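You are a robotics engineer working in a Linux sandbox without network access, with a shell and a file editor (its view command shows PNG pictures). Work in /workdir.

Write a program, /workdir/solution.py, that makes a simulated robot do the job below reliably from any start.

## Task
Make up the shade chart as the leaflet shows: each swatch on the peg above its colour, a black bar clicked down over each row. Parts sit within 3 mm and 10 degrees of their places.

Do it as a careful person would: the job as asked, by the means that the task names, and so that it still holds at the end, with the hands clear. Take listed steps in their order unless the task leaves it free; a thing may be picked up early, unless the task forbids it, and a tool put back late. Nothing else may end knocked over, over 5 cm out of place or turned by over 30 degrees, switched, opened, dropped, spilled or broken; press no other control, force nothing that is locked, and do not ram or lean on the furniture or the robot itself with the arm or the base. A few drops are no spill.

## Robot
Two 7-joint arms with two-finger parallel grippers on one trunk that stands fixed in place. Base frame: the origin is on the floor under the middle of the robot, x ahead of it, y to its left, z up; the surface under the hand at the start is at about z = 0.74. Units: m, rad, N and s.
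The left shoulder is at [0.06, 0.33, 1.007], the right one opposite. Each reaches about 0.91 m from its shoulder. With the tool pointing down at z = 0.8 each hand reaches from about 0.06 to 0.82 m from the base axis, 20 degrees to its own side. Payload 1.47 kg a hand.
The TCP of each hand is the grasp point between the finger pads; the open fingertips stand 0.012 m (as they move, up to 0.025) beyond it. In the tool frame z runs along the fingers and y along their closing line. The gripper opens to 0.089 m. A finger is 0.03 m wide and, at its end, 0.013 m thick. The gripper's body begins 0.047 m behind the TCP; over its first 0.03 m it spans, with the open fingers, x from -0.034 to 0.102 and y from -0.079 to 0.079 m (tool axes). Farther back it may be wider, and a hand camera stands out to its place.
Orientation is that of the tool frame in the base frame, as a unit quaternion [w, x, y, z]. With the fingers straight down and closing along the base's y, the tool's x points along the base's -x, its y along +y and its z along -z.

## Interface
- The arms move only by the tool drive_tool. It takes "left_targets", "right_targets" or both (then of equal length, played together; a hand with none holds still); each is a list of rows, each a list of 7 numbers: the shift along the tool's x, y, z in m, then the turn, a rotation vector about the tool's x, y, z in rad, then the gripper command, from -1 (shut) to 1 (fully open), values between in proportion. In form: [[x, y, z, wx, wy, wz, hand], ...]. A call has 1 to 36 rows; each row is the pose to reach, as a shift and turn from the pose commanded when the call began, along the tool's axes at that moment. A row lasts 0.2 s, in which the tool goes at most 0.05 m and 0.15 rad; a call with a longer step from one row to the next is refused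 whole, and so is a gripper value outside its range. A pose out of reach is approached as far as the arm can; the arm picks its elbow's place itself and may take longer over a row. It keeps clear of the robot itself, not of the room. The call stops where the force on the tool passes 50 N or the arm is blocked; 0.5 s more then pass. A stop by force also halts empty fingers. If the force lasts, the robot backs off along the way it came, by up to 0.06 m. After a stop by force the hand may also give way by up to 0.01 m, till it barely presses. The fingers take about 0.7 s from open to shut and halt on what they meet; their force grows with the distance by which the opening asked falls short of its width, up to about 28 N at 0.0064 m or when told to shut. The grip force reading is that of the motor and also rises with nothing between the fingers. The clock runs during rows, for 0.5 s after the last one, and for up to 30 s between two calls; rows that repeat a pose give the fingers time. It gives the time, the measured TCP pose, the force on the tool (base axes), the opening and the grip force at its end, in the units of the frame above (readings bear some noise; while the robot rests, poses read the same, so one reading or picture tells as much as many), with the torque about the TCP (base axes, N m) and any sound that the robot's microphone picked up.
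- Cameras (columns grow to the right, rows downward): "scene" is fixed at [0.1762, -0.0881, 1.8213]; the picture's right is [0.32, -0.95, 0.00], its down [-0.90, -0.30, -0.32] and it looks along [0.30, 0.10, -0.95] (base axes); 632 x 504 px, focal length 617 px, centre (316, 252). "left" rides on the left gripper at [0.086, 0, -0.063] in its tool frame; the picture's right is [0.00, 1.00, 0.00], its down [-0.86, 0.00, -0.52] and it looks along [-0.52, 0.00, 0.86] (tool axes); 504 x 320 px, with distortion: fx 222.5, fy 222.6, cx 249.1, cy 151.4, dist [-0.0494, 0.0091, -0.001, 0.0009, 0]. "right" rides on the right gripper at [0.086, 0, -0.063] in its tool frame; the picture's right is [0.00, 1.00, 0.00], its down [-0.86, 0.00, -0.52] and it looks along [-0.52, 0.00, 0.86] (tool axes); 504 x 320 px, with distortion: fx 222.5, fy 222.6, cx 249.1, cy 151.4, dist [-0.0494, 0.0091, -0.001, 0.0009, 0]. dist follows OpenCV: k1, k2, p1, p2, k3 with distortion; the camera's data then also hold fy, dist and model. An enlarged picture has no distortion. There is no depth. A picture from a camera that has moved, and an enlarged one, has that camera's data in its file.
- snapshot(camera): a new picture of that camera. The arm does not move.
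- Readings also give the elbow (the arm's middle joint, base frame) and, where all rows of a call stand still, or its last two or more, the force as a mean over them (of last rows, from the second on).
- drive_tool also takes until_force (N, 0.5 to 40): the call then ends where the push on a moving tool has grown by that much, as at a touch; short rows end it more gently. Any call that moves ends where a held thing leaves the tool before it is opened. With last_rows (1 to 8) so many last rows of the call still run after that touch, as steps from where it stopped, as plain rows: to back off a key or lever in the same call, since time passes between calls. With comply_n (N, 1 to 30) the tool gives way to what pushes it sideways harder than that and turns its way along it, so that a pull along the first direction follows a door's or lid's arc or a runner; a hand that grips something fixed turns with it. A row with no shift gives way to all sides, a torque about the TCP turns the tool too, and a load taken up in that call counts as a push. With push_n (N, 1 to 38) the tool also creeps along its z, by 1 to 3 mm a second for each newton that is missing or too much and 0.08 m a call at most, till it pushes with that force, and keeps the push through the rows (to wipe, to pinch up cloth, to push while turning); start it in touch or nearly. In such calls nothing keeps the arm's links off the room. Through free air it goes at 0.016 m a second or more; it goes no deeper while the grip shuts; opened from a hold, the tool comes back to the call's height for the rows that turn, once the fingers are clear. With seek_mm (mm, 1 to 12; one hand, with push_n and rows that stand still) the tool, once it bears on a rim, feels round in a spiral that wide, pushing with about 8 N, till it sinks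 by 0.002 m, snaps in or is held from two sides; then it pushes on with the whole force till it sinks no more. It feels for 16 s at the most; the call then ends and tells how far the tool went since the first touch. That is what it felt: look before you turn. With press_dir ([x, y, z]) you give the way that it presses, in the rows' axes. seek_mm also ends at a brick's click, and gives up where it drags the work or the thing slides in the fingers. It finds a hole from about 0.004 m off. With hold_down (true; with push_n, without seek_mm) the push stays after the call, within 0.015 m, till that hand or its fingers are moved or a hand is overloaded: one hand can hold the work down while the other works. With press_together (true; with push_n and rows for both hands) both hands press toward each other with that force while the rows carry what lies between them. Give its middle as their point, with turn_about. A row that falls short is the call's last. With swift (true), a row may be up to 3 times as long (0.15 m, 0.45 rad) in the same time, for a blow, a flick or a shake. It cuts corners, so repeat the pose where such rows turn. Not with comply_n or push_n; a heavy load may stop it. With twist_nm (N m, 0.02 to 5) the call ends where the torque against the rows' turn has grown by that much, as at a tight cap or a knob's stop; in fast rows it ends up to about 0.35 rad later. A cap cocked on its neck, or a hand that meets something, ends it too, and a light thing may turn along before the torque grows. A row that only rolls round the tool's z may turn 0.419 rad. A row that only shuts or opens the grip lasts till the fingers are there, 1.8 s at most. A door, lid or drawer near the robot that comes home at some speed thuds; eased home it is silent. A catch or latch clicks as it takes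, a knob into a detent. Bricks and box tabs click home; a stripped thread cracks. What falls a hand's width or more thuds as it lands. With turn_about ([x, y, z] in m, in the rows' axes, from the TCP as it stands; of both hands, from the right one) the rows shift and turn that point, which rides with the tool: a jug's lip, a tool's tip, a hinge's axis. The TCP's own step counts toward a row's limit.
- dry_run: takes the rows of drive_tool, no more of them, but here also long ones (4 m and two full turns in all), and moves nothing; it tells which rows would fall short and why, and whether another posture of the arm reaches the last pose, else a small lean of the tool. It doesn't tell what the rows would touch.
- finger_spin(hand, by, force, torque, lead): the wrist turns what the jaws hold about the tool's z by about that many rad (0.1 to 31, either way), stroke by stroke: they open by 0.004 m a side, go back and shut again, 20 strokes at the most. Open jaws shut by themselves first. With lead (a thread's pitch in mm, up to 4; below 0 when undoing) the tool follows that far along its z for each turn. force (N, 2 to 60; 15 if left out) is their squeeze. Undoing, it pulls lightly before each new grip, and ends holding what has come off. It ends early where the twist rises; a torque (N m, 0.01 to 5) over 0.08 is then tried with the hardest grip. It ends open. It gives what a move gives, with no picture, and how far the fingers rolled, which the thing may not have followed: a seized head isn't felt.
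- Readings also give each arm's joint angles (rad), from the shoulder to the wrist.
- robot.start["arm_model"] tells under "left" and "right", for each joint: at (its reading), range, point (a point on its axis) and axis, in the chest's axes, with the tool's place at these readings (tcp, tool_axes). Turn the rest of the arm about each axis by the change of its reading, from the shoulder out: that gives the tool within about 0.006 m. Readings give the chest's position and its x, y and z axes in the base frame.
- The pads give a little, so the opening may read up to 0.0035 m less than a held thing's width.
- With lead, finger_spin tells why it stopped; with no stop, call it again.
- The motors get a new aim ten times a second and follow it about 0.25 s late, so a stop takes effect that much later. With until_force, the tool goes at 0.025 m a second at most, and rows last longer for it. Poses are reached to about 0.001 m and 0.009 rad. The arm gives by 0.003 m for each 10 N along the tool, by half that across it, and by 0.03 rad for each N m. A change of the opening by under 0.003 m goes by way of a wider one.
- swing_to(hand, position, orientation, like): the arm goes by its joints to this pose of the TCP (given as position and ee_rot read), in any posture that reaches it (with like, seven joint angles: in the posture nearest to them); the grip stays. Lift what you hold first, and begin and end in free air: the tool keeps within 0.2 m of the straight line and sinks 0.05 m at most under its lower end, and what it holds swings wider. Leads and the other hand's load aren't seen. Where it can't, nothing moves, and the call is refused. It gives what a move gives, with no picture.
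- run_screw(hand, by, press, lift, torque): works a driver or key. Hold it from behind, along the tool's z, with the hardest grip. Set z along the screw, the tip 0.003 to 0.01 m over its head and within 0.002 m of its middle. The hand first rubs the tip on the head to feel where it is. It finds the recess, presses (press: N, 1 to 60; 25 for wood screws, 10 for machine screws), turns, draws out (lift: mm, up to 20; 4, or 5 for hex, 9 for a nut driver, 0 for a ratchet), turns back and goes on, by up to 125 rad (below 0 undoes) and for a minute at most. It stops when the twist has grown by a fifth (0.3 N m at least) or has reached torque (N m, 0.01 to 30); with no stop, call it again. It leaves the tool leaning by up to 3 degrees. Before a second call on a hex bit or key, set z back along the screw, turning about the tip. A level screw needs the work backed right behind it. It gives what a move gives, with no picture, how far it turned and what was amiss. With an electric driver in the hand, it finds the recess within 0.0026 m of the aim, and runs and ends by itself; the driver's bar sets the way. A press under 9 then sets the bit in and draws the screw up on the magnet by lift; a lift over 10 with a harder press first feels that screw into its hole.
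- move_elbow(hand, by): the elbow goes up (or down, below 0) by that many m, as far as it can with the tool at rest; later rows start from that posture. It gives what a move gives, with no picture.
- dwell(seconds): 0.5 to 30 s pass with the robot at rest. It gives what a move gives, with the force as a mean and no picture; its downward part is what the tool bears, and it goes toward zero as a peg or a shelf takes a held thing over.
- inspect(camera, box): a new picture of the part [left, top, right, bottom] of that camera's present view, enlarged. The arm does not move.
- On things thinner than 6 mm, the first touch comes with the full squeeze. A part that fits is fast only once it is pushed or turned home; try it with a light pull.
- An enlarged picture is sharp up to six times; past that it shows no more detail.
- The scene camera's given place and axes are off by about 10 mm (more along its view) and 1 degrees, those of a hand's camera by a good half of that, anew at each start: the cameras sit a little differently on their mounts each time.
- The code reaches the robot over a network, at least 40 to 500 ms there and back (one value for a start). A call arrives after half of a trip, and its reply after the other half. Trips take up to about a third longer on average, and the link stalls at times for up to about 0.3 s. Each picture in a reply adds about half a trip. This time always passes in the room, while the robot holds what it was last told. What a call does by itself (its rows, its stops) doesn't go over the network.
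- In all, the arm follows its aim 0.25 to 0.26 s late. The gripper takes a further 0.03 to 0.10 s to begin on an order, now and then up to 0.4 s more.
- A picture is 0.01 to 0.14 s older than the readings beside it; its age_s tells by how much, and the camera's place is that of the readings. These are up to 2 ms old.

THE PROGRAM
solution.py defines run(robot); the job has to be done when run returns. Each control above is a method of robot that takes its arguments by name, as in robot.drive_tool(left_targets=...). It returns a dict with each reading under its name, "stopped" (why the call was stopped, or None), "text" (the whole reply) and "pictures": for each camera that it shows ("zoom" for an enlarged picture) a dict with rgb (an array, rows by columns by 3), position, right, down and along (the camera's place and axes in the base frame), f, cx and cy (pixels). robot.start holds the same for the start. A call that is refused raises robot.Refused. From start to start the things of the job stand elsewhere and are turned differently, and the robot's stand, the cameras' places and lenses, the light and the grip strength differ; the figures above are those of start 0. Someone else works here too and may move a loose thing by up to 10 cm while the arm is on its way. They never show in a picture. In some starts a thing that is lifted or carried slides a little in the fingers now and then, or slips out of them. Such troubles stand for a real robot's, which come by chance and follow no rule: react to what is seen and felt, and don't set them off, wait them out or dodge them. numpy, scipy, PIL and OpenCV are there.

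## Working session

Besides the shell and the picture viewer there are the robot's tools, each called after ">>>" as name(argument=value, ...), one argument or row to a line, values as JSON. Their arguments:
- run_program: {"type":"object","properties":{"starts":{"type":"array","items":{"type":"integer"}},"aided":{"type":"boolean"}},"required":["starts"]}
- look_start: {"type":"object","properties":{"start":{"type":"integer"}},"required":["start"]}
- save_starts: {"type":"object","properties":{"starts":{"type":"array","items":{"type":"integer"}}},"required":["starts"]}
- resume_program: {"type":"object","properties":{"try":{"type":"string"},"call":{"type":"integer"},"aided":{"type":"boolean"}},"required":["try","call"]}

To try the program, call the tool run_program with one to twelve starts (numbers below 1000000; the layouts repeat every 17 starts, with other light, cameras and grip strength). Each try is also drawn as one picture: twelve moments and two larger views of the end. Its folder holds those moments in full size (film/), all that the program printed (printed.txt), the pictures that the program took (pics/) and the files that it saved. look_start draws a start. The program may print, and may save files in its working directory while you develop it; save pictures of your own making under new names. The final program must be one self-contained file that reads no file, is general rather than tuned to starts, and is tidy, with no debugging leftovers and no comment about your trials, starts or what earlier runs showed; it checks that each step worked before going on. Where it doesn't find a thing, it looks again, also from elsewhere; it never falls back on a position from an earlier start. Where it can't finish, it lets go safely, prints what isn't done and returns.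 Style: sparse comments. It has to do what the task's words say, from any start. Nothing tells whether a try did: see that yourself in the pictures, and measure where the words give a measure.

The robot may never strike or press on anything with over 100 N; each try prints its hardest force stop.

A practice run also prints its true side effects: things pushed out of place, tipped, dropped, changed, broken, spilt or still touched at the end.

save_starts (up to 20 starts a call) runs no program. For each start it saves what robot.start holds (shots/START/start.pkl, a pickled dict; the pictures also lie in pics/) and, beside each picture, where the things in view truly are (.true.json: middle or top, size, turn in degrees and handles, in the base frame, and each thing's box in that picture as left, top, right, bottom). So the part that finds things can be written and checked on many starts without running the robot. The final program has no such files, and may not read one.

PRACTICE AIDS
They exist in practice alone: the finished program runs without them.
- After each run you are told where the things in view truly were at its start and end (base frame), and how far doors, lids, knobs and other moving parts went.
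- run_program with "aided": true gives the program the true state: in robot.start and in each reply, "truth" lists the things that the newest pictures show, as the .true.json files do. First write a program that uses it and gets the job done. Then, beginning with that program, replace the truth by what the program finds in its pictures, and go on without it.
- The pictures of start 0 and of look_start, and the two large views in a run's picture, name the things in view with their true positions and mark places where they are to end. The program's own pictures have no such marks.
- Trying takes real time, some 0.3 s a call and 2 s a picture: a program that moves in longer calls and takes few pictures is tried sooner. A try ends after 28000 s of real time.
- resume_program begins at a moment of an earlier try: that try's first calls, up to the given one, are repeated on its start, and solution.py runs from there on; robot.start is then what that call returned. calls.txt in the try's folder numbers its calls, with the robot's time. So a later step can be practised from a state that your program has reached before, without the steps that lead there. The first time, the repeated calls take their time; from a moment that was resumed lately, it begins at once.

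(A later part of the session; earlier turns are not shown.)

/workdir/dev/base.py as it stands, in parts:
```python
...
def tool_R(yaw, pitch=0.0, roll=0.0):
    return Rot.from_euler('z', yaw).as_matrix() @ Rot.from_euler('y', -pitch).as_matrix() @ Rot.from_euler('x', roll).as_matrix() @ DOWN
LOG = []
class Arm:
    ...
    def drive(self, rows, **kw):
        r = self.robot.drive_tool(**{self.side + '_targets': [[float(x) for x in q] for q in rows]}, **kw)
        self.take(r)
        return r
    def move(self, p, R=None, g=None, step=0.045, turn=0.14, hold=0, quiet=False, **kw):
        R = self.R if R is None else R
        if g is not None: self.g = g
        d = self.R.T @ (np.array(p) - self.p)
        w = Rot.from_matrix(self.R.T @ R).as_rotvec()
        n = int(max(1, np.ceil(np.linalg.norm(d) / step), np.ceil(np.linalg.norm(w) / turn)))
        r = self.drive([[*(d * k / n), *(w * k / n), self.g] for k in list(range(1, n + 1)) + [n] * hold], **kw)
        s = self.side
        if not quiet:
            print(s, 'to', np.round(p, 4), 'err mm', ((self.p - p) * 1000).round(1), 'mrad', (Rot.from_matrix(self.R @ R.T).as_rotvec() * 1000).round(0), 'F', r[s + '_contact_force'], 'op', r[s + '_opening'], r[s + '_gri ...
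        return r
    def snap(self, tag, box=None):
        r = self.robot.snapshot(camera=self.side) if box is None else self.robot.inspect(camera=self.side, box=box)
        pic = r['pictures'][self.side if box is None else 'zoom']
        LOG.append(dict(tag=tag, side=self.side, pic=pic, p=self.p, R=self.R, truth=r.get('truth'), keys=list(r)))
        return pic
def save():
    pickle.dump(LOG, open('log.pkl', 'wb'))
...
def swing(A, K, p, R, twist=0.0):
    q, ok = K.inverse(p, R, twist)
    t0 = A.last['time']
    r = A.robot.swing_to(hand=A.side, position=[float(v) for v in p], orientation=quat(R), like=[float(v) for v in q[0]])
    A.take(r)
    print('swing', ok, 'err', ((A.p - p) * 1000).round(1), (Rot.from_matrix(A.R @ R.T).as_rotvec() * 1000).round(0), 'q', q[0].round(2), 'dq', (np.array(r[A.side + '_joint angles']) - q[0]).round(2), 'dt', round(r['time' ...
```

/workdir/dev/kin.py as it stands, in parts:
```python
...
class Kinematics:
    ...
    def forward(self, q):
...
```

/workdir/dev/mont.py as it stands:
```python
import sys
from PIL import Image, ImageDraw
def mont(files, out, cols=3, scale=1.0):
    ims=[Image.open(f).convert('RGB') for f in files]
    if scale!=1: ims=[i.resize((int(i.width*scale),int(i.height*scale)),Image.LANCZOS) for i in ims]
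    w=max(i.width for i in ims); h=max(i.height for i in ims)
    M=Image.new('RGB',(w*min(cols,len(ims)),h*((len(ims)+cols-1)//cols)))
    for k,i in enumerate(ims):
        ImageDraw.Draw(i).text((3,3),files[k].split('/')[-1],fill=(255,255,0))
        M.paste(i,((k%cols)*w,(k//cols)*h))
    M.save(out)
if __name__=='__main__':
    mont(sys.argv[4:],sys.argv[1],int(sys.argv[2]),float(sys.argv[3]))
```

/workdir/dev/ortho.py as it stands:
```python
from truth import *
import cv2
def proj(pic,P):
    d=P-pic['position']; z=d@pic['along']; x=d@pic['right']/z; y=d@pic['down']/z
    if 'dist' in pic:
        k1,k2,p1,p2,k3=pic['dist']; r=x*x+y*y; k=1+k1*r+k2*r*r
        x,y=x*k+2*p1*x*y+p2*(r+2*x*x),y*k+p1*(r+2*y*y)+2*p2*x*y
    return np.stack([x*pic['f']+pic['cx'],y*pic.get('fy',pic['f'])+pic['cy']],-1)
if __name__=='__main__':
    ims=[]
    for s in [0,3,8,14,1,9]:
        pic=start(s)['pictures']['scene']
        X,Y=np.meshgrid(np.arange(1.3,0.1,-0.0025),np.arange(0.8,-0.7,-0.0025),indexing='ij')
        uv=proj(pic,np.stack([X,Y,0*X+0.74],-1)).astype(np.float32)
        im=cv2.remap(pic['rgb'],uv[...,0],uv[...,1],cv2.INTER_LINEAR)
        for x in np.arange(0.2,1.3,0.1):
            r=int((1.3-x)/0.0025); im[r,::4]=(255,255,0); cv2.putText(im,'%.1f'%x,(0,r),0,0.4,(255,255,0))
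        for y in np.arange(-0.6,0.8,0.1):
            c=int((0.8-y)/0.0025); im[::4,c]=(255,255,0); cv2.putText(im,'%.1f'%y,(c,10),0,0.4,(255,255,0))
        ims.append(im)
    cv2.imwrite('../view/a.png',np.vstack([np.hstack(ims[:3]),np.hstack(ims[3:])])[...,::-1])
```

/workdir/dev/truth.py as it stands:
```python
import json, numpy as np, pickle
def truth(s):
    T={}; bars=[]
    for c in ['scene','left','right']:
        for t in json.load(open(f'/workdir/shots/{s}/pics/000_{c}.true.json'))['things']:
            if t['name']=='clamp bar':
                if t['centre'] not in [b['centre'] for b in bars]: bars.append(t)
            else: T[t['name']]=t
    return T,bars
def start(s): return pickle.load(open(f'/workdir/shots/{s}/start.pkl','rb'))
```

```bash
cd /workdir/dev; cat > m4.py <<'EOF'
import pickle, numpy as np, cv2
from ortho import proj
from scipy.optimize import least_squares
from scipy.ndimage import map_coordinates, gaussian_filter1d
from scipy.spatial.transform import Rotation as Rot
np.set_printoptions(precision=4, suppress=True, linewidth=200)
L4=pickle.load(open('../runs/004_start0/log.pkl','rb')); L5=pickle.load(open('../runs/005_start0/log.pkl','rb'))
def Rz(a): return Rot.from_euler('z',a).as_matrix()
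def corrected(l,x,usetool=False):
    pic=dict(l['pic']); A=np.array([pic['right'],pic['down'],pic['along']]).T; pos=pic['position']
    if usetool:
        A=l['R']@np.array([[0,1,0],[-.8556,0,-.5176],[-.5176,0,.8556]]).T; pos=l['p']+l['R']@[.0863,0,-.063]
    pic['position']=pos+A@x[:3]; A=A@Rot.from_rotvec(x[3:6]).as_matrix()
    pic['right'],pic['down'],pic['along']=A.T
    pic['cx']-=.5; pic['cy']-=.5
    return pic
def samp(img,uv):
    return np.stack([map_coordinates(img[...,c].astype(float),[uv[...,1],uv[...,0]],order=1,cval=np.nan) for c in range(3)],-1)
def dots(x): return np.array([[u*x[10],v*x[11]-.018,0] for v in (1,0,-1) for u in (-1.5,-.5,.5,1.5)])@Rz(x[9]).T+x[6:9]
def measure(pic,x):
    out={}; R=Rz(x[9]); th=np.linspace(0,2*np.pi,40,endpoint=False)
    E=np.c_[.0105*np.cos(th),.0165*np.sin(th),0*th]; N=np.c_[np.cos(th)/.0105,np.sin(th)/.0165,0*th]; N/=np.linalg.norm(N,axis=1)[:,None]
    t=np.arange(-.004,.00401,.0001)
    for i,w in enumerate(dots(x)):
        if i==3: continue
        pr=samp(pic['rgb'],proj(pic,(E[:,None]+N[:,None]*t[:,None])@R.T+w))
        if np.isnan(pr).any(): continue
        g=gaussian_filter1d(pr,4,axis=1,order=1); g=np.linalg.norm(g,axis=2)
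        d=t[g.argmax(1)]
        A=np.c_[N[:,:2],N[:,:2]**2]
        s=least_squares(lambda p:A@p-d,np.zeros(4),loss='cauchy',f_scale=.0002)
        if (abs(s.fun)<.0004).mean()>.85: out[i]=proj(pic,w+R@[*s.x[:2],0]); sizes.append(s.x[2:])
    return out
sizes=[]
if __name__=='__main__':
  for name,views in [('zoom',[l for l in L4+L5 if l['tag']=='boardz' or l['tag']=='sidez']),('raw',[l for l in L4+L5 if l['tag'] in('board','side')])]:
    x=np.array([0.0069,0.0001,-0.008,0.0006,0.0064,0.0019,.5045,-.0912,.754,-1.627,0.046,0.086])
    for it in range(2):
        M=[measure(corrected(l,x),x) for l in views]
        def res(x,ut=False,flat=True):
            r=[(proj(corrected(l,x,ut),dots(x)[list(m)])-np.array(list(m.values())))/l['pic']['f']*1000*np.linalg.norm(dots(x)[list(m)]-l['pic']['position'],axis=1)[:,None] for l,m in zip(views,M) if m]
            return np.concatenate(r).ravel() if flat else r
        s=least_squares(res,x,loss='soft_l1',f_scale=.3); x=s.x
    print(name,[len(m) for m in M],x,np.degrees(x[9]),np.std(s.fun))
    print(np.array([np.r_[r.mean(0),r.std(0)] for r in res(x,flat=False)]).T.round(2))
    s=least_squares(res,x,args=(True,),loss='soft_l1',f_scale=.3); print('tool',s.x,np.std(s.fun))
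    print(np.median(sizes,0))
EOF
python3 m4.py
```

```text
zoom [4, 11, 9, 9, 8, 7, 0, 0, 0, 0, 11, 4, 7, 10, 11, 4, 8, 10, 10, 10, 10, 10] [ 0.0067 -0.0001 -0.0083 -0.0005  0.0067  0.0022  0.5042 -0.091   0.7536 -1.6271  0.0461  0.0861] -93.2252435248296 0.12280272302291967
[[-0.24  0.06 -0.13  0.07 -0.   -0.08 -0.21 -0.16 -0.01 -0.02  0.11  0.05  0.08 -0.01 -0.03  0.05  0.08  0.1 ]
 [ 0.1  -0.06  0.09 -0.09  0.15 -0.02  0.05  0.18  0.07 -0.11 -0.23 -0.14 -0.1   0.23  0.24 -0.05 -0.07 -0.06]
 [ 0.06  0.05  0.07  0.06  0.02  0.03  0.04  0.03  0.03  0.02  0.04  0.03  0.03  0.05  0.04  0.02  0.03  0.03]
 [ 0.01  0.08  0.07  0.01  0.02  0.01  0.04  0.02  0.02  0.05  0.03  0.01  0.03  0.04  0.03  0.04  0.03  0.04]]
tool [ 0.0067 -0.0001 -0.0079 -0.0008  0.0063  0.0026  0.5047 -0.0916  0.754  -1.6282  0.046   0.086 ] 0.16791013539458663
[0.0003 0.0002]
raw [11, 9, 11, 10, 11, 11, 6, 8, 7, 9, 8, 11, 11, 7, 11, 11] [ 0.0066 -0.0001 -0.0084 -0.0006  0.007   0.0022  0.5042 -0.091   0.7534 -1.6269  0.0461  0.0862] -93.21553480673282 0.15695753322885644
[[-0.31  0.13 -0.13  0.04 -0.08 -0.11  0.02  0.03 -0.01  0.03 -0.08 -0.06  0.14  0.15  0.1   0.17]
 [ 0.12 -0.05  0.14 -0.06  0.17  0.01  0.   -0.14 -0.08  0.34  0.08 -0.13 -0.27 -0.19 -0.1   0.14]
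 [ 0.07  0.03  0.07  0.08  0.08  0.04  0.05  0.02  0.1   0.05  0.04  0.05  0.14  0.03  0.03  0.06]
 [ 0.06  0.06  0.09  0.04  0.07  0.07  0.04  0.06  0.08  0.03  0.06  0.04  0.1   0.03  0.04  0.1 ]]
tool [ 0.007   0.0001 -0.0078  0.0004  0.0055  0.002   0.5047 -0.0915  0.754  -1.6275  0.046   0.0858] 0.24129835248221723
[0.0002 0.0001]
```

```bash
cd /workdir/dev; cat > m5.py <<'EOF'
from m4 import *
x=np.array([0.0067,-0.0001,-0.0083,-0.0005,0.0067,0.0022,.5042,-.091,.7537,-1.627,0.046,0.086])
R=Rz(x[9]); c=x[6:9]
def draw(im,pic,P,col=(255,0,0),closed=True,k=1):
    uv=(proj(pic,np.array(P)@R.T+c)+.5)*k-.5
    cv2.polylines(im,[(uv*16).astype(np.int32)],closed,col,1,cv2.LINE_AA,4)
def rect(u,v,a,b,z): return [[u-a,v-b,z],[u+a,v-b,z],[u+a,v+b,z],[u-a,v+b,z]]
def circ(u,v,r,z): return [[u+r*np.cos(t),v+r*np.sin(t),z] for t in np.linspace(0,6.28,24)]
ims=[]
PV=0.018
for l in [l for l in L4 if l['tag']=='sidez'][1:3]:
    pic=corrected(l,x); im=cv2.resize((np.sqrt(pic['rgb']/255.)*255).astype(np.uint8),None,fx=2,fy=2,interpolation=cv2.INTER_CUBIC)
    for j in (1,0,-1):
        v=PV+j*.086
        for u in (-.069,-.023,.023,.069):
            draw(im,pic,rect(u,v,.002,.0045,0),k=2); draw(im,pic,rect(u,v,.0008,.003,.011),(0,255,0),k=2)
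        for u in (-.107,.107):
            draw(im,pic,circ(u,v,.007,0),k=2); draw(im,pic,circ(u,v,.007,.0125),(0,255,0),k=2); draw(im,pic,circ(u,v,.0015,.0235),(0,0,255),k=2)
    draw(im,pic,rect(0,0,.124,.149,0),k=2); draw(im,pic,rect(0,0,.121,.146,0),k=2)
    ims.append(im)
cv2.imwrite('../view/a.png',np.hstack([ims[0][100:,300:700],ims[1][100:,200:]])[...,::-1])
EOF
python3 m5.py
```

```text
(no output)
```

View /workdir/view/a.png

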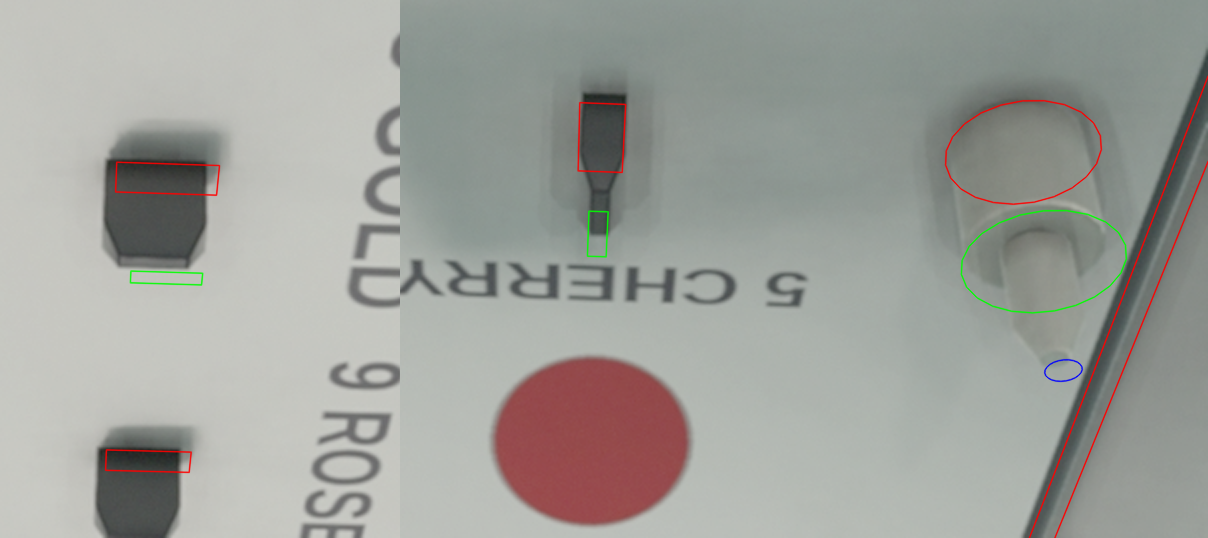

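```bash
cd /workdir/dev; sed -i 's/PV=0.018/PV=0.017/; s/.0008,.003,.011/.0008,.003,.0097/; s/circ(u,v,.007,0)/circ(u,v,.006,0)/; s/circ(u,v,.007,.0125)/circ(u,v,.006,.012)/; s/circ(u,v,.0015,.0235)/circ(u,v,.0012,.0235)/; s/(-.107,.107)/(-.106,.106)/; s/.121,.146/.12,.145/' m5.py; sed -i '$d' m5.py; cat >> m5.py <<'EOF'
top=np.hstack([ims[0][200:500,300:700],ims[1][150:450,200:]])
# sheet edges
for l in [l for l in L4+L5 if l['tag']=='boardz'][:12]:
    pic=corrected(l,x); t=np.arange(-.008,.008,.0001); o=[]
    for n,h,w in [((1,0),.12,.13),((-1,0),.12,.13),((0,1),.145,.1),((0,-1),.145,.1)]:
        n=np.r_[n,0]; e=np.array([-n[1],n[0],0]); s=np.linspace(-w,w,40)
        pr=samp(pic['rgb'],proj(pic,(s[:,None,None]*e+(h+t)[:,None]*n)@R.T+c)).mean(-1); pr=pr[~np.isnan(pr).any(1)]
        o.append(np.median(h+t[gaussian_filter1d(pr,3,axis=1,order=1).argmin(1)]) if len(pr)>8 else 0)
    print(np.array(o))
def ortho(pic,c0,yaw,a,b,r):
    U,V=np.meshgrid(np.arange(-a,a,r),np.arange(b,-b,-r))
    uv=proj(pic,np.stack([U,V,0*U],-1)@Rz(yaw).T+c0).astype(np.float32)
    im=cv2.remap((np.sqrt(pic['rgb']/255.)*255).astype(np.uint8),uv[...,0],uv[...,1],cv2.INTER_CUBIC); k=round(.005/r); im[::k,::4]=(255,0,0); im[::4,::k]=(255,0,0); return im
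l=[l for l in L4 if l['tag']=='barz'][2]
b=ortho(corrected(l,x),[.488-.1*np.cos(.052),-.278-.1*np.sin(.052),.759],.052,.025,.015,.0001)
l=[l for l in L4 if l['tag']=='swz'][0]
s=ortho(corrected(l,np.zeros(6)),[.484,.096,.752],np.radians(-86),.04,.015,.0001)
bot=np.hstack([b,s]); w=max(top.shape[1],bot.shape[1])
cv2.imwrite('../view/a.png',np.vstack([np.pad(i,((0,0),(0,w-i.shape[1]),(0,0))) for i in (top,bot)])[...,::-1])
EOF
python3 m5.py
```

```text
[0.1198 0.1205 0.     0.    ]
[0.1203 0.1202 0.     0.    ]
[0.1197 0.1205 0.1441 0.    ]
[0.    0.    0.144 0.   ]
[0.1199 0.1203 0.1442 0.    ]
[0.1201 0.1201 0.     0.    ]
[0.1199 0.1206 0.     0.1463]
[0 0 0 0]
[0.1199 0.1199 0.     0.    ]
[0.    0.    0.    0.146]
[0.     0.1201 0.144  0.1463]
[0.1199 0.     0.     0.    ]
```

View /workdir/view/a.png

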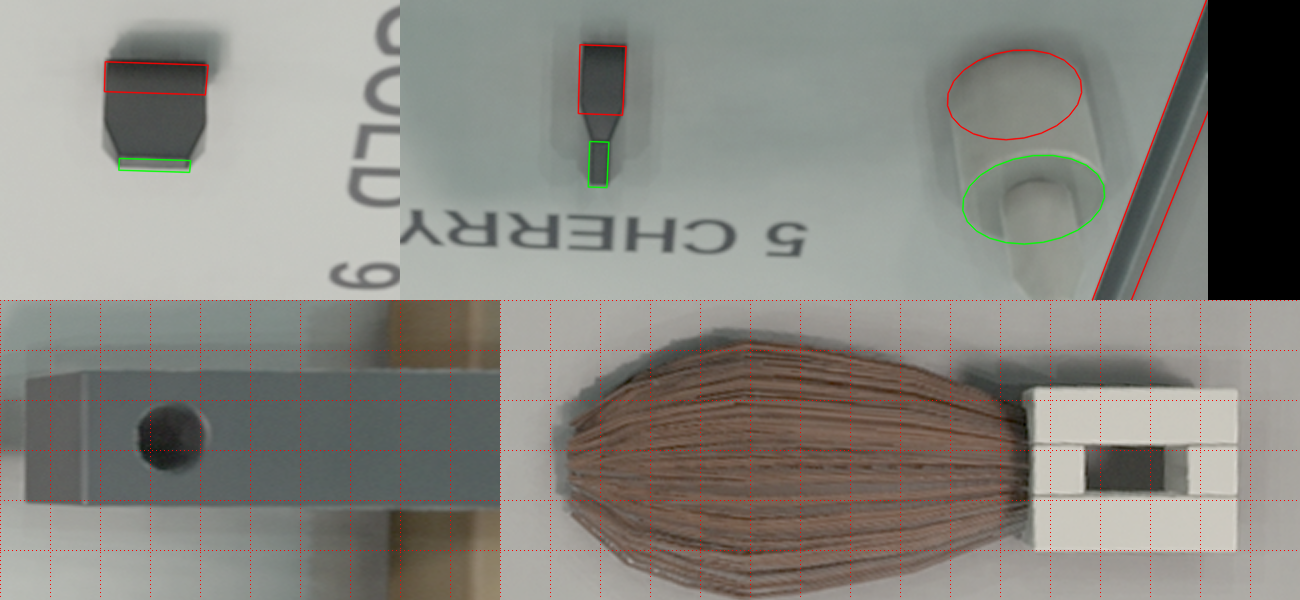

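```bash
cd /workdir; sed -i "s/\[l for l in r\['text'\].split('\\\\n') if not l.startswith(('left', 'right', 'chest', 'time'))\]/notes(r)/; s/, r\['stopped'\], 't'/, 't'/" dev/base.py; cat >> dev/base.py <<'EOF'
def notes(r):
    return [l[:70] for l in r['text'].split('\n') if not l.startswith(('left', 'right', 'chest', 'time'))]
def G(w): return 2 * w / 0.089 - 1
def Rz(a): return Rot.from_euler('z', a).as_matrix()
EOF
cat > dev/e4.py <<'EOF'
def run(robot):
    L, R = Arm(robot, 'left'), Arm(robot, 'right')
    KL, KR = Kinematics(robot.start, 'left'), Kinematics(robot.start, 'right')
    swing(R, KR, np.array([0.45, -0.33, 0.95]), tool_R(0.5))
    T = {t['name']: t for t in robot.start['truth']}
    B, byaw = np.array([0.5037, -0.0915, 0.754]), -1.627
    up = np.array([0, 0, 1.0])
    for name, flip, pitch, u, v in [('red', 0, 0.1, -0.069, 0.018), ('blue', np.pi, -0.75, -0.023, -0.068)]:
        t = T[name + ' swatch']; a = np.radians(t['yaw'] + 90)
        tab = np.array(t['centre']) + 0.023 * np.array([np.cos(a), np.sin(a), 0])
        Rm = tool_R(a + flip, pitch)
        gx = 0.015 * np.clip(pitch / 0.7, -1, 1)
        g = np.array([gx, 0, 0.025])
        low = max((Rm @ [s, 0, 0.025])[2] * -1 for s in (-0.015, 0.015))
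        p = tab - Rm @ g; p[2] = 0.742 + low
        swing(L, KL, p + 0.09 * up, Rm)
        L.move(p + 0.02 * up, Rm, g=G(0.036))
        L.move(p + 0.008 * up, Rm)
        L.snap('pre', [189, 150, 309, 226])
        L.move(p, Rm, until_force=3)
        r = L.drive([[0, 0, 0, 0, 0, 0, -1]]); L.g = -1; print('grip', r['left_opening'], r['left_gripper_force'], r['left_contact_force'], (L.p - p) * 1000)
        held = L.R.T @ (tab - L.p)
        L.snap('held', [189, 150, 309, 226])
        L.move(p + 0.09 * up, Rm)
        L.snap('lifted', [189, 150, 309, 226])
        peg = B + Rz(byaw) @ [u, v, 0.006]
        Rm = tool_R(byaw + np.pi / 2 + flip, pitch)
        p = peg - Rm @ held
        swing(L, KL, p + 0.08 * up, Rm)
        for h in (0.03, 0.02, 0.016, 0.013): L.move(p + h * up, Rm)
        L.snap('hover', [129, 110, 369, 262])
        for h in (0.010, 0.008, 0.006, 0.003, 0.0, -0.002): L.move(p + h * up, Rm, until_force=6)
        L.snap('down', [129, 110, 369, 262])
        L.drive([[0, 0, 0, 0, 0, 0, G(0.026)]]); L.g = G(0.026)
        L.move(p + 0.08 * up, Rm)
        L.snap('after', [129, 60, 369, 212])
        print([t for t in LOG[-1]['truth'] if t['name'] in (name + ' swatch', 'shade board')])
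    swing(L, KL, np.array([0.45, 0.25, 0.95]), tool_R(0.3))
    bar = np.array([0.488, -0.278, 0.7545]); Rm = tool_R(np.radians(3))
    p = bar + [0, 0, 0.025 - 0.0035]
    swing(R, KR, p + 0.09 * up, Rm, 0.3)
    R.move(p + 0.01 * up, Rm, g=G(0.03)); R.move(p, Rm, until_force=3)
    r = R.drive([[0, 0, 0, 0, 0, 0, -1]]); R.g = -1; print('grip', r['right_opening'], r['right_gripper_force'], r['right_contact_force'], (R.p - p) * 1000)
    held = R.R.T @ (bar - R.p); held[1] = 0
    R.move(p + 0.09 * up, Rm)
    R.snap('bar')
    Rm = tool_R(byaw)
    p = B + Rz(byaw) @ [0, 0.018, 0.0165] - Rm @ held
    swing(R, KR, p + 0.08 * up, Rm)
    for h in (0.03, 0.02, 0.016, 0.014): R.move(p + h * up, Rm)
    R.snap('barhover')
    for h in (0.011, 0.008, 0.006, 0.004, 0.002, 0.0, -0.002, -0.004): R.move(p + h * up, Rm, until_force=12); print('   torque', R.last['right_wrist_torque'])
    R.snap('bardown')
    R.drive([[0, 0, 0, 0, 0, 0, G(0.03)]]); R.g = G(0.03)
    R.move(p + 0.08 * up, Rm)
    R.snap('barafter')
    print([t for t in LOG[-1]['truth'] if t['name'] in ('clamp bar', 'shade board')])
    save()
EOF
cat dev/base.py dev/kin.py dev/e4.py > solution.py
```

```text
(no output)
```

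>>> run_program(
  starts=[0],
  aided=true,
)

```text
start 0: the program ran to its end; ended at 98 s after 76 calls; force stops 0; side effects: none; picture: runs/006_start0/film.png
truly, at the start (base frame, m): shade board middle [0.504, -0.091, 0.759], turned -93.0 degrees; black swatch middle [0.775, 0.28, 0.746], turned 105.0 degrees; brown swatch middle [0.484, 0.096, 0.746], turned -176.0 degrees; beige swatch middle [0.398, 0.277, 0.746], turned -148.0 degrees; white swatch middle [0.636, 0.126, 0.746], turned -50.0 degrees; red swatch middle [0.528, 0.229, 0.746], turned -104.0 degrees; orange swatch middle [0.411, 0.369, 0.746], turned -77.0 degrees; yellow swatch middle [0.522, 0.295, 0.746], turned 91.0 degrees; pink swatch middle [0.618, 0.419, 0.746], turned -61.0 degrees; purple swatch middle [0.624, 0.221, 0.746], turned 88.0 degrees; blue swatch middle [0.637, 0.29, 0.746], turned -88.0 degrees; green swatch middle [0.746, 0.189, 0.746], turned -23.0 degrees; grey swatch middle [0.417, 0.095, 0.746], turned -34.0 degrees; clamp bar middle [0.488, -0.278, 0.754], turned 3.0 degrees; clamp bar middle [0.49, -0.32, 0.754], turned 3.0 degrees; clamp bar middle [0.481, -0.433, 0.75], turned -144.0 degrees
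truly, at the end (base frame, m): shade board middle [0.504, -0.091, 0.759], turned -93.0 degrees; black swatch middle [0.775, 0.28, 0.746], turned 105.0 degrees; brown swatch middle [0.484, 0.096, 0.746], turned -176.0 degrees; beige swatch middle [0.398, 0.277, 0.746], turned -148.0 degrees; white swatch middle [0.636, 0.126, 0.746], turned -50.0 degrees; red swatch middle [0.502, -0.023, 0.76], turned -93.0 degrees; orange swatch middle [0.411, 0.369, 0.746], turned -77.0 degrees; yellow swatch middle [0.522, 0.295, 0.746], turned 91.0 degrees; pink swatch middle [0.618, 0.419, 0.746], turned -61.0 degrees; purple swatch middle [0.624, 0.221, 0.746], turned 88.0 degrees; blue swatch middle [0.414, -0.064, 0.76], turned -93.0 degrees; green swatch middle [0.746, 0.189, 0.746], turned -23.0 degrees; grey swatch middle [0.417, 0.095, 0.746], turned -34.0 degrees; clamp bar middle [0.522, -0.092, 0.771], turned -93.0 degrees; clamp bar middle [0.49, -0.32, 0.754], turned 3.0 degrees; clamp bar middle [0.481, -0.433, 0.75], turned -144.0 degrees
 -3. -2.] F [-0.8, -0.3, -0.2] op 0.0139 27.5 t 91.4 q [ 0.46  0.39  0.01  2.05  0.    0.7  -1.04] ['hardest press of base, trunk or arm so far: 40 N', 'stops so far: 2']
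   torque [0.01, 0.03, -0.02]
right to [ 0.5216 -0.0933  0.7973] err mm [-0.1  0.1 -0.6] mrad [-3.  3. -2.] F [0.3, -0.7, -0.1] op 0.0139 28.0 t 92.2 q [ 0.47  0.4   0.01  2.04 -0.    0.7  -1.03] ['hardest press of base, trunk or arm so far: 40 N', 'stops so far: 2']
   torque [0.0, 0.01, 0.0]
right to [ 0.5216 -0.0933  0.7953] err mm [-0.6  0.1  0. ] mrad [ 1. -7. -2.] F [0.9, 0.5, -0.3] op 0.0139 27.6 t 93.0 q [ 0.47  0.4   0.01  2.05 -0.01  0.68 -1.03] ['hardest press of base, trunk or arm so far: 40 N', 'stops so far: 2']
   torque [-0.05, -0.02, 0.11]
right to [ 0.5216 -0.0933  0.7933] err mm [-0.  -0.2  0.6] mrad [ 0.  0. -0.] F [0.0, 0.2, 0.6] op 0.0139 27.7 t 94.1 q [ 0.47  0.41  0.01  2.04 -0.    0.69 -1.04] ['heard: snap', 'hardest press of base, trunk or arm so far: 40 N', 'stops so far: 2', 'stopped in row 1 (right hand): the force on the tool changed by as muc']
   torque [0.05, -0.1, -0.01]
right to [ 0.5216 -0.0933  0.7913] err mm [-0.  -0.2  2.6] mrad [ 0.  0. -0.] F [-2.4, -1.1, 3.9] op 0.0139 28.2 t 94.9 q [ 0.47  0.41  0.01  2.04 -0.    0.69 -1.04] ['hardest press of base, trunk or arm so far: 40 N', 'stops so far: 2']
   torque [0.01, -0.02, 0.04]
right to [ 0.5216 -0.0933  0.7893] err mm [-0.  -0.2  4.6] mrad [ 0.  0. -0.] F [0.2, -1.1, 0.5] op 0.0139 27.9 t 96.3 q [ 0.46  0.41  0.01  2.04 -0.01  0.69 -1.04] ['hardest press of base, trunk or arm so far: 40 N', 'stops so far: 2', 'stopped in row 1 (right hand): the force on the tool changed by as muc']
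   torque [0.07, -0.03, -0.04]
right to [ 0.5216 -0.0933  0.8733] err mm [-0.  -1.7 -1.4] mrad [ 0.  0. -0.] F [0.4, -0.2, -0.1] op 0.0299 0.0 t 98.3 q [ 0.45  0.27  0.02  1.99 -0.01  0.88 -1.04] ['hardest press of base, trunk or arm so far: 40 N', 'stops so far: 2']
[{'name': 'shade board', 'centre': [0.504, -0.091, 0.759], 'size': [0.248, 0.298, 0.038], 'yaw': -93.0, 'tilt': 0, 'foot_top_z': [0.74, 0.777]}, {'name': 'clamp bar', 'centre': [0.522, -0.092, 0.771], 'size': [0.23, 0.014, 0.009], 'yaw': -93.0, 'tilt': 0, 'foot_top_z': [0.766, 0.775]}, {'name': 'clamp bar', 'centre': [0.49, -0.32, 0.754], 'size': [0.23, 0.014, 0.009], 'yaw': 3.0, 'tilt': 0, 'foot_top_z': [0.75, 0.759]}, {'name': 'clamp bar', 'centre': [0.481, -0.433, 0.75], 'size': [0.23, 0.014, 0.009], 'yaw': -144.0, 'tilt': 5, 'foot_top_z': [0.74, 0.76]}]
```

```bash
cd /workdir; sed -E "s/ q \[[^]]*\]//; s/'hardest press[^']*'//; s/'stops so far[^']*'//; s/^(left|right) to \[[^]]* ([0-9.]+) *\]/\2/" runs/006_start0/printed.txt | grep -v "^\[{" | head -52 | cut -c1-170; P=runs/006_start0/pics; ls $P | grep png | tr '\n' ' '; python3 dev/mont.py view/a.png 4 0.7 $(ls $P/*.png | tail -n +4)
```

```text
swing [ True] err [0.  0.  0.1] [-0.  2.  1.] dq [ 0.02  0.   -0.02 -0.   -0.01  0.    0.  ] dt 6.5 None []
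swing [ True] err [-0.5  0.3  0.2] [ 0. -1. -1.] dq [ 0.17  0.   -0.17  0.    0.05  0.   -0.04] dt 13.9 None []
0.7884 err mm [-1.5 -0.1  0.6] mrad [ 1.  3. -1.] F [-0.1, -0.6, -0.2] op 0.0356 0.0 t 14.9 []
0.7764 err mm [ 1.5 -0.8 -0.4] mrad [ 1.  3. -1.] F [-0.7, -0.4, -0.1] op 0.0356 0.1 t 15.7 []
0.7684 err mm [-0.8  0.2 -0.2] mrad [ 3. -7. -0.] F [0.2, -0.1, 0.2] op 0.0356 0.1 t 16.7 []
grip 0.016 27.8 [-0.7, -0.6, 0.6] [-0.7639  0.0762 -0.1726]
0.8584 err mm [-0.5  0.9 -0.3] mrad [-2. -1. -3.] F [0.4, -0.3, 0.0] op 0.016 28.0 t 19.2 []
swing [ True] err [ 0.1  0.4 -0. ] [ 1. -0.  4.] dq [-0.04  0.    0.04  0.   -0.03 -0.    0.02] dt 7.1 None []
0.8122 err mm [0.7 2.  2.2] mrad [-1. -4. -4.] F [0.6, 0.5, 0.0] op 0.016 28.2 t 27.3 []
0.8022 err mm [-1.4 -1.6  0.4] mrad [-3. -2. -6.] F [0.3, -0.1, 0.4] op 0.016 27.2 t 28.1 []
0.7982 err mm [-0.5  0.2 -1.3] mrad [ 5. 10.  4.] F [0.3, 0.5, -0.2] op 0.016 28.3 t 29.0 []
0.7952 err mm [-0.5  0.1 -0.5] mrad [ 1. -2.  4.] F [-0.4, 0.8, -0.3] op 0.016 27.9 t 29.8 []
0.7922 err mm [ 0.2 -0.  -1.2] mrad [-1. -2. -6.] F [-0.6, 0.7, 0.4] op 0.016 27.4 t 30.7 []
0.7902 err mm [-0.2 -0.1 -0.5] mrad [ 0. -4.  6.] F [-0.2, -0.1, 0.3] op 0.016 28.2 t 31.4 []
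0.7882 err mm [ 0.3 -0.1  0.6] mrad [-3.  6. -4.] F [1.1, 0.5, 0.1] op 0.016 28.0 t 32.2 []
0.7852 err mm [0.1 0.5 0.2] mrad [ 0. -4.  6.] F [2.9, -0.4, 0.3] op 0.016 27.8 t 33.2 []
0.7822 err mm [0.1 0.4 0.6] mrad [-3. -0. -4.] F [2.8, -0.2, 0.2] op 0.016 28.1 t 34.0 []
0.7802 err mm [ 0.1 -0.6  2. ] mrad [ 5. -0. -4.] F [-0.3, 1.8, 3.1] op 0.016 28.0 t 34.7 []
0.8622 err mm [ 0.4  2.4 -0.7] mrad [1. 4. 4.] F [-0.5, -0.3, -0.2] op 0.0259 0.0 t 37.5 []
swing [ True] err [ 0.2 -0.2 -0.1] [ 1. -4. -4.] dq [-0.06  0.    0.06  0.   -0.01  0.02 -0.01] dt 6.7 None []
0.7905 err mm [-1.8  0.2 -2.2] mrad [-1. 11.  1.] F [0.0, -0.1, -0.4] op 0.0359 0.2 t 45.5 ['the left forearm leant on something, up to 13 N', , 'stopped in row 2 (left h
0.7785 err mm [ 1.2 -3.3  7.1] mrad [ 0.  3. -3.] F [-0.4, -0.5, 0.2] op 0.0359 0.0 t 47.3 ['the left forearm leant on something, up to 43 N', , , 'stopped in row 1 (left
0.7705 err mm [ 0.9 -0.2 -0.4] mrad [ 0.  3. -3.] F [0.3, 0.3, 0.8] op 0.0359 0.1 t 48.6 [, ]
grip 0.016 28.4 [-0.6, 0.4, 1.2] [ 1.176  -0.091   0.6832]
0.8605 err mm [0.9 0.5 0.3] mrad [0. 1. 8.] F [-1.1, 0.0, -0.6] op 0.016 28.1 t 51.1 [, ]
swing [ True] err [-0.1  0.9 -0.3] [3. 0. 6.] dq [-0.01  0.    0.01 -0.    0.01  0.01 -0.  ] dt 2.4 None [, ]
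0.8152 err mm [ 0.2 -1.   1.8] mrad [-3.  0. -1.] F [-1.0, -0.6, 0.1] op 0.016 27.5 t 54.5 [, ]
0.8052 err mm [ 0.3  2.  -1.2] mrad [-3.  0. -1.] F [-0.3, -0.4, 1.2] op 0.016 28.2 t 55.3 [, ]
0.8012 err mm [-0.7 -0.  -0.1] mrad [ 6.  3. -4.] F [0.2, -0.2, 0.6] op 0.016 27.6 t 56.1 [, ]
0.7982 err mm [ 1.8  0.1 -0.2] mrad [-3.  0. -1.] F [-0.4, -0.1, 0.5] op 0.016 27.8 t 56.8 [, ]
0.7952 err mm [-0.7 -0.7  1. ] mrad [-3.  0. -3.] F [0.3, 0.1, 1.0] op 0.016 28.1 t 57.7 [, ]
0.7932 err mm [-0.5  0.2 -0.7] mrad [ 6. -4.  3.] F [0.1, -1.2, 0.3] op 0.016 27.8 t 58.5 [, ]
0.7912 err mm [-0.  -0.3 -0.9] mrad [1. 5. 5.] F [-0.7, 0.4, -0.6] op 0.016 27.4 t 59.3 [, ]
0.7882 err mm [0.8 0.1 0.7] mrad [-4. -8. -5.] F [0.1, -0.6, -0.2] op 0.016 28.1 t 60.1 [, ]
0.7852 err mm [ 1.1 -0.2  0.1] mrad [-1.  5.  4.] F [-0.7, 0.7, 0.1] op 0.016 28.0 t 60.9 [, ]
0.7832 err mm [ 0.9 -0.2  2.1] mrad [ 1.  0. -1.] F [1.5, 2.2, 2.6] op 0.016 28.0 t 61.7 [, ]
0.8652 err mm [-2.  -0.4  1.1] mrad [ 2.  3. -3.] F [0.1, -0.9, 0.5] op 0.0261 0.1 t 64.2 [, ]
swing [ True] err [ 0.   0.2 -0.3] [4. 3. 1.] dq [ 0.04  0.   -0.04 -0.   -0.01  0.    0.01] dt 6.1 None [, ]
swing [ True] err [-0.4  0.3  0.2] [-4. -2. -0.] dq [ 0.02 -0.   -0.02  0.   -0.   -0.    0.  ] dt 71.0 None [, ]
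0.786 err mm [-0.7 -1.6 -1.2] mrad [-4. -2. -0.] F [-0.2, 0.3, 0.8] op 0.0305 0.1 t 79.0 [, ]
0.776 err mm [0.8 0.8 1.2] mrad [ 4.  0. -0.] F [-0.5, 0.0, -0.6] op 0.0305 0.0 t 79.9 [, ]
grip 0.0139 28.5 [0.4, -0.2, -0.1] [0.7 0.8 1.3]
0.866 err mm [ 2.5 -3.4  0. ] mrad [ 2.  6. -0.] F [-0.1, 0.9, -0.8] op 0.0139 27.4 t 82.5 [, ]
swing [ True] err [-0.1 -0.5 -0.1] [-1.  1.  2.] dq [-0.05  0.    0.06 -0.   -0.02  0.    0.01] dt 3.1 None [, ]
0.8233 err mm [0.4 2.  1.4] mrad [ 1. -7. -3.] F [-0.2, 0.2, 0.1] op 0.0139 27.8 t 86.6 [, ]
0.8133 err mm [-0.5 -0.  -0.9] mrad [-1.  4. -3.] F [0.1, 0.5, 0.7] op 0.0139 27.6 t 87.4 [, ]
0.8093 err mm [ 0.1 -0.2 -0.3] mrad [-1.  4.  5.] F [-0.2, 0.0, -0.7] op 0.0139 28.2 t 88.2 [, ]
0.8073 err mm [0.4 0.1 0.1] mrad [ 3. -6. -3.] F [0.7, -0.4, -1.1] op 0.0139 27.9 t 89.0 [, ]
0.8043 err mm [ 0.7 -1.2  0.1] mrad [-1.  4.  5.] F [0.0, 0.1, -0.6] op 0.0139 27.9 t 89.9 [, ]
   torque [-0.01, 0.03, -0.01]
0.8013 err mm [-0.1  0.3 -0.5] mrad [-4.  2. -2.] F [0.5, -0.5, -0.5] op 0.0139 28.2 t 90.7 [, ]
   torque [-0.01, -0.01, 0.02]
000_left.png 000_right.png 000_scene.png 007_zoom.png 010_zoom.png 013_zoom.png 020_zoom.png 028_zoom.png 032_zoom.png 037_zoom.png 041_zoom.png 043_zoom.png 050_zoom.png 058_zoom.png 061_zoom.png 070_right.png 078_right.png 088_right.png 091_right.png 
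```

View /workdir/view/a.png

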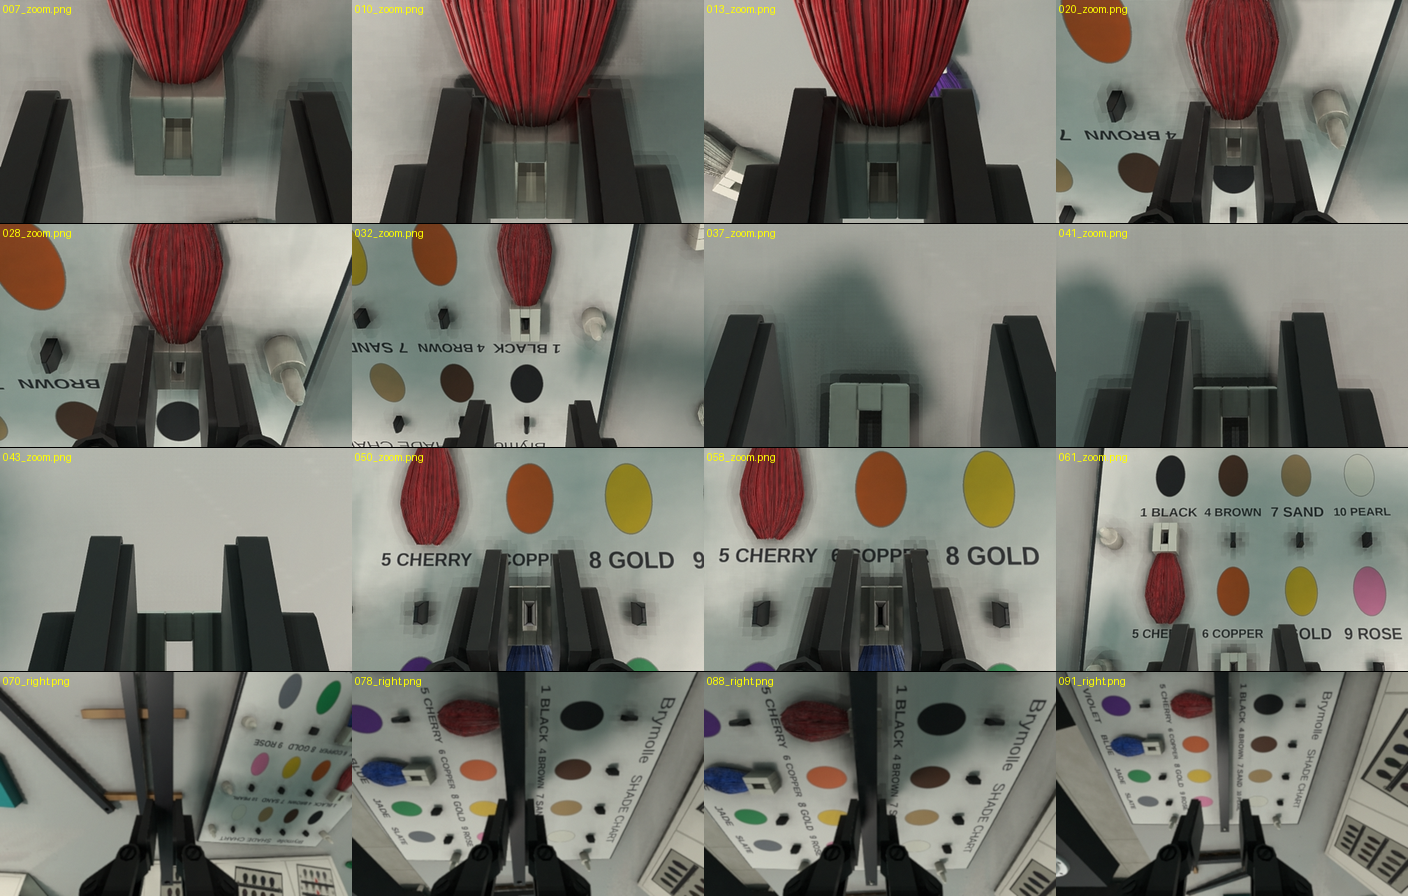

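```bash
cd /workdir; grep -n "" runs/006_start0/printed.txt | sed -n 21,24p | cut -c1-330; cd dev; cat > m6.py <<'EOF'
exec(open('base.py').read()); exec(open('kin.py').read())
from truth import *
import re
K=Kinematics(start(0),'left')
for l in open('../runs/006_start0/printed.txt').readlines()[20:24]:
    q=np.array(re.search(r' q \[([^]]*)\]',l).group(1).split(),float)
    p,R,P,A=K.forward(q[None]); print(q,p,'elbow',P[0,3],'wrist',P[0,5],'ax4',A[0,3],'ax6',A[0,5])
EOF
python3 m6.py
```

```text
21:swing [ True] err [ 0.2 -0.2 -0.1] [ 1. -4. -4.] q [-0.05  0.38  0.    2.01 -2.04 -0.01  2.02] dq [-0.06  0.    0.06  0.   -0.01  0.02 -0.01] dt 6.7 None []
22:left to [0.6539 0.2906 0.7905] err mm [-1.8  0.2 -2.2] mrad [-1. 11.  1.] F [0.0, -0.1, -0.4] op 0.0359 0.2 t 45.5 q [-0.28  0.55  0.28  1.97 -2.36  0.15  2.27] ['the left forearm leant on something, up to 13 N', 'stops so far: 1', 'stopped in row 2 (left hand): the arm was blocked; the commanded pose ']
23:left to [0.6539 0.2906 0.7785] err mm [ 1.2 -3.3  7.1] mrad [ 0.  3. -3.] F [-0.4, -0.5, 0.2] op 0.0359 0.0 t 47.3 q [-0.21  0.56  0.22  1.95 -2.41  0.14  2.35] ['the left forearm leant on something, up to 43 N', 'hardest press of base, trunk or arm so far: 40 N', 'stops so far: 2', 'stopped in row 1 (left hand): the arm was 
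24:left to [0.6539 0.2906 0.7705] err mm [ 0.9 -0.2 -0.4] mrad [ 0.  3. -3.] F [0.3, 0.3, 0.8] op 0.0359 0.1 t 48.6 q [-0.24  0.6   0.26  1.94 -2.46  0.18  2.37] ['hardest press of base, trunk or arm so far: 40 N', 'stops so far: 2']
[-0.05  0.38  0.    2.01 -2.04 -0.01  2.02] [[0.6527 0.2896 0.8581]] elbow [0.2173 0.3378 1.2595] wrist [0.5074 0.3523 1.0622] ax4 [-0.0501  0.9987 -0.    ] ax6 [ 0.6736 -0.419   0.6089]
[-0.28  0.55  0.28  1.97 -2.36  0.15  2.27] [[0.6528 0.2944 0.789 ]] elbow [0.2525 0.3702 1.2303] wrist [0.5201 0.3478 1.004 ] ax4 [-0.0393  0.9887 -0.1444] ax6 [ 0.5905 -0.6187  0.5182]
[-0.21  0.56  0.22  1.95 -2.41  0.14  2.35] [[0.6545 0.2901 0.7839]] elbow [0.2571 0.3603 1.2279] wrist [0.5249 0.3399 1.0016] ax4 [-0.0227  0.993  -0.1159] ax6 [ 0.5506 -0.6803  0.4837]
[-0.24  0.6   0.26  1.94 -2.46  0.18  2.37] [[0.657  0.2901 0.7704]] elbow [0.2646 0.3661 1.22  ] wrist [0.5268 0.3384 0.9881] ax4 [-0.0238  0.9891 -0.1452] ax6 [ 0.5308 -0.7029  0.4735]
```

```bash
cd /workdir; ls runs/006_start0/film; cat > dev/e5.py <<'EOF'
def run(robot):
    L, R = Arm(robot, 'left'), Arm(robot, 'right')
    KL, KR = Kinematics(robot.start, 'left'), Kinematics(robot.start, 'right')
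    swing(L, KL, np.array([0.6, 0.33, 0.86]), tool_R(np.pi / 2))
    def aim(pos, target):
        a = (target - pos) / np.linalg.norm(target - pos)
        return tool_R(np.arctan2(a[1], a[0]), np.arccos(-a[2]) - 0.544)
    for pos, target in [([0.55, -0.15, 1.1], [0.3, 0.4, 1.15]), ([0.28, -0.2, 1.15], [0.3, 0.4, 1.1])]:
        pos, target = np.array(pos), np.array(target)
        Rm = aim(pos, target)
        swing(R, KR, pos, Rm); R.snap('arm'); LOG[-1]['q'] = R.last['left_joint angles']
    swing(L, KL, np.array([0.4, -0.05, 0.95]), tool_R(np.pi / 2))
    save()
EOF
sed -i '/0.4, -0.05, 0.95/d' dev/e5.py; cat dev/base.py dev/kin.py dev/e5.py > solution.py
```

```text
00_0s.png
01_7s.png
02_19s.png
03_26s.png
04_38s.png
05_44s.png
06_55s.png
07_61s.png
08_78s.png
09_83s.png
10_94s.png
11_98s.png
```

>>> run_program(
  starts=[0],
)

```text
start 0: the program ran to its end; ended at 10 s after 5 calls; force stops 0; side effects: none; picture: runs/007_start0/film.png
truly, at the start (base frame, m): shade board middle [0.504, -0.091, 0.759], turned -93.0 degrees; black swatch middle [0.775, 0.28, 0.746], turned 105.0 degrees; brown swatch middle [0.484, 0.096, 0.746], turned -176.0 degrees; beige swatch middle [0.398, 0.277, 0.746], turned -148.0 degrees; white swatch middle [0.636, 0.126, 0.746], turned -50.0 degrees; red swatch middle [0.528, 0.229, 0.746], turned -104.0 degrees; orange swatch middle [0.411, 0.369, 0.746], turned -77.0 degrees; yellow swatch middle [0.522, 0.295, 0.746], turned 91.0 degrees; pink swatch middle [0.618, 0.419, 0.746], turned -61.0 degrees; purple swatch middle [0.624, 0.221, 0.746], turned 88.0 degrees; blue swatch middle [0.637, 0.29, 0.746], turned -88.0 degrees; green swatch middle [0.746, 0.189, 0.746], turned -23.0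 degrees; grey swatch middle [0.417, 0.095, 0.746], turned -34.0 degrees; clamp bar middle [0.488, -0.278, 0.754], turned 3.0 degrees; clamp bar middle [0.49, -0.32, 0.754], turned 3.0 degrees; clamp bar middle [0.481, -0.433, 0.75], turned -144.0 degrees
truly, at the end (base frame, m): shade board middle [0.504, -0.091, 0.759], turned -93.0 degrees; black swatch middle [0.775, 0.28, 0.746], turned 105.0 degrees; brown swatch middle [0.484, 0.096, 0.746], turned -176.0 degrees; beige swatch middle [0.398, 0.277, 0.746], turned -148.0 degrees; white swatch middle [0.636, 0.126, 0.746], turned -50.0 degrees; red swatch middle [0.528, 0.229, 0.746], turned -104.0 degrees; orange swatch middle [0.411, 0.369, 0.746], turned -77.0 degrees; yellow swatch middle [0.522, 0.295, 0.746], turned 91.0 degrees; pink swatch middle [0.618, 0.419, 0.746], turned -61.0 degrees; purple swatch middle [0.624, 0.221, 0.746], turned 88.0 degrees; blue swatch middle [0.637, 0.29, 0.746], turned -88.0 degrees; green swatch middle [0.746, 0.189, 0.746], turned -23.0 degrees; grey swatch middle [0.417, 0.095, 0.746], turned -34.0 degrees; clamp bar middle [0.488, -0.278, 0.754], turned 3.0 degrees; clamp bar middle [0.49, -0.32, 0.754], turned 3.0 degrees; clamp bar middle [0.481, -0.433, 0.75], turned -144.0 degrees
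swing [ True] err [ 0.2  0.  -0.7] [ 0.  3. -3.] q [-0.    0.35  0.    1.91  0.    0.88 -1.57] dq [-0.  0.  0. -0. -0.  0. -0.] dt 2.3 None []
swing [ True] err [ 0.3 -0.3  0.5] [ 1. -1.  2.] q [-0.07  0.41  0.    1.43  0.97  1.87  1.1 ] dq [-0.01  0.    0.01 -0.   -0.    0.   -0.  ] dt 7.0 None []
swing [ True] err [-0.6 -0.5 -0.4] [-1.  2. -7.] q [-0.39 -0.88  0.    2.46  0.91  1.85  1.35] dq [ 0.03 -0.01 -0.01  0.   -0.01 -0.02  0.01] dt 2.4 None []
```

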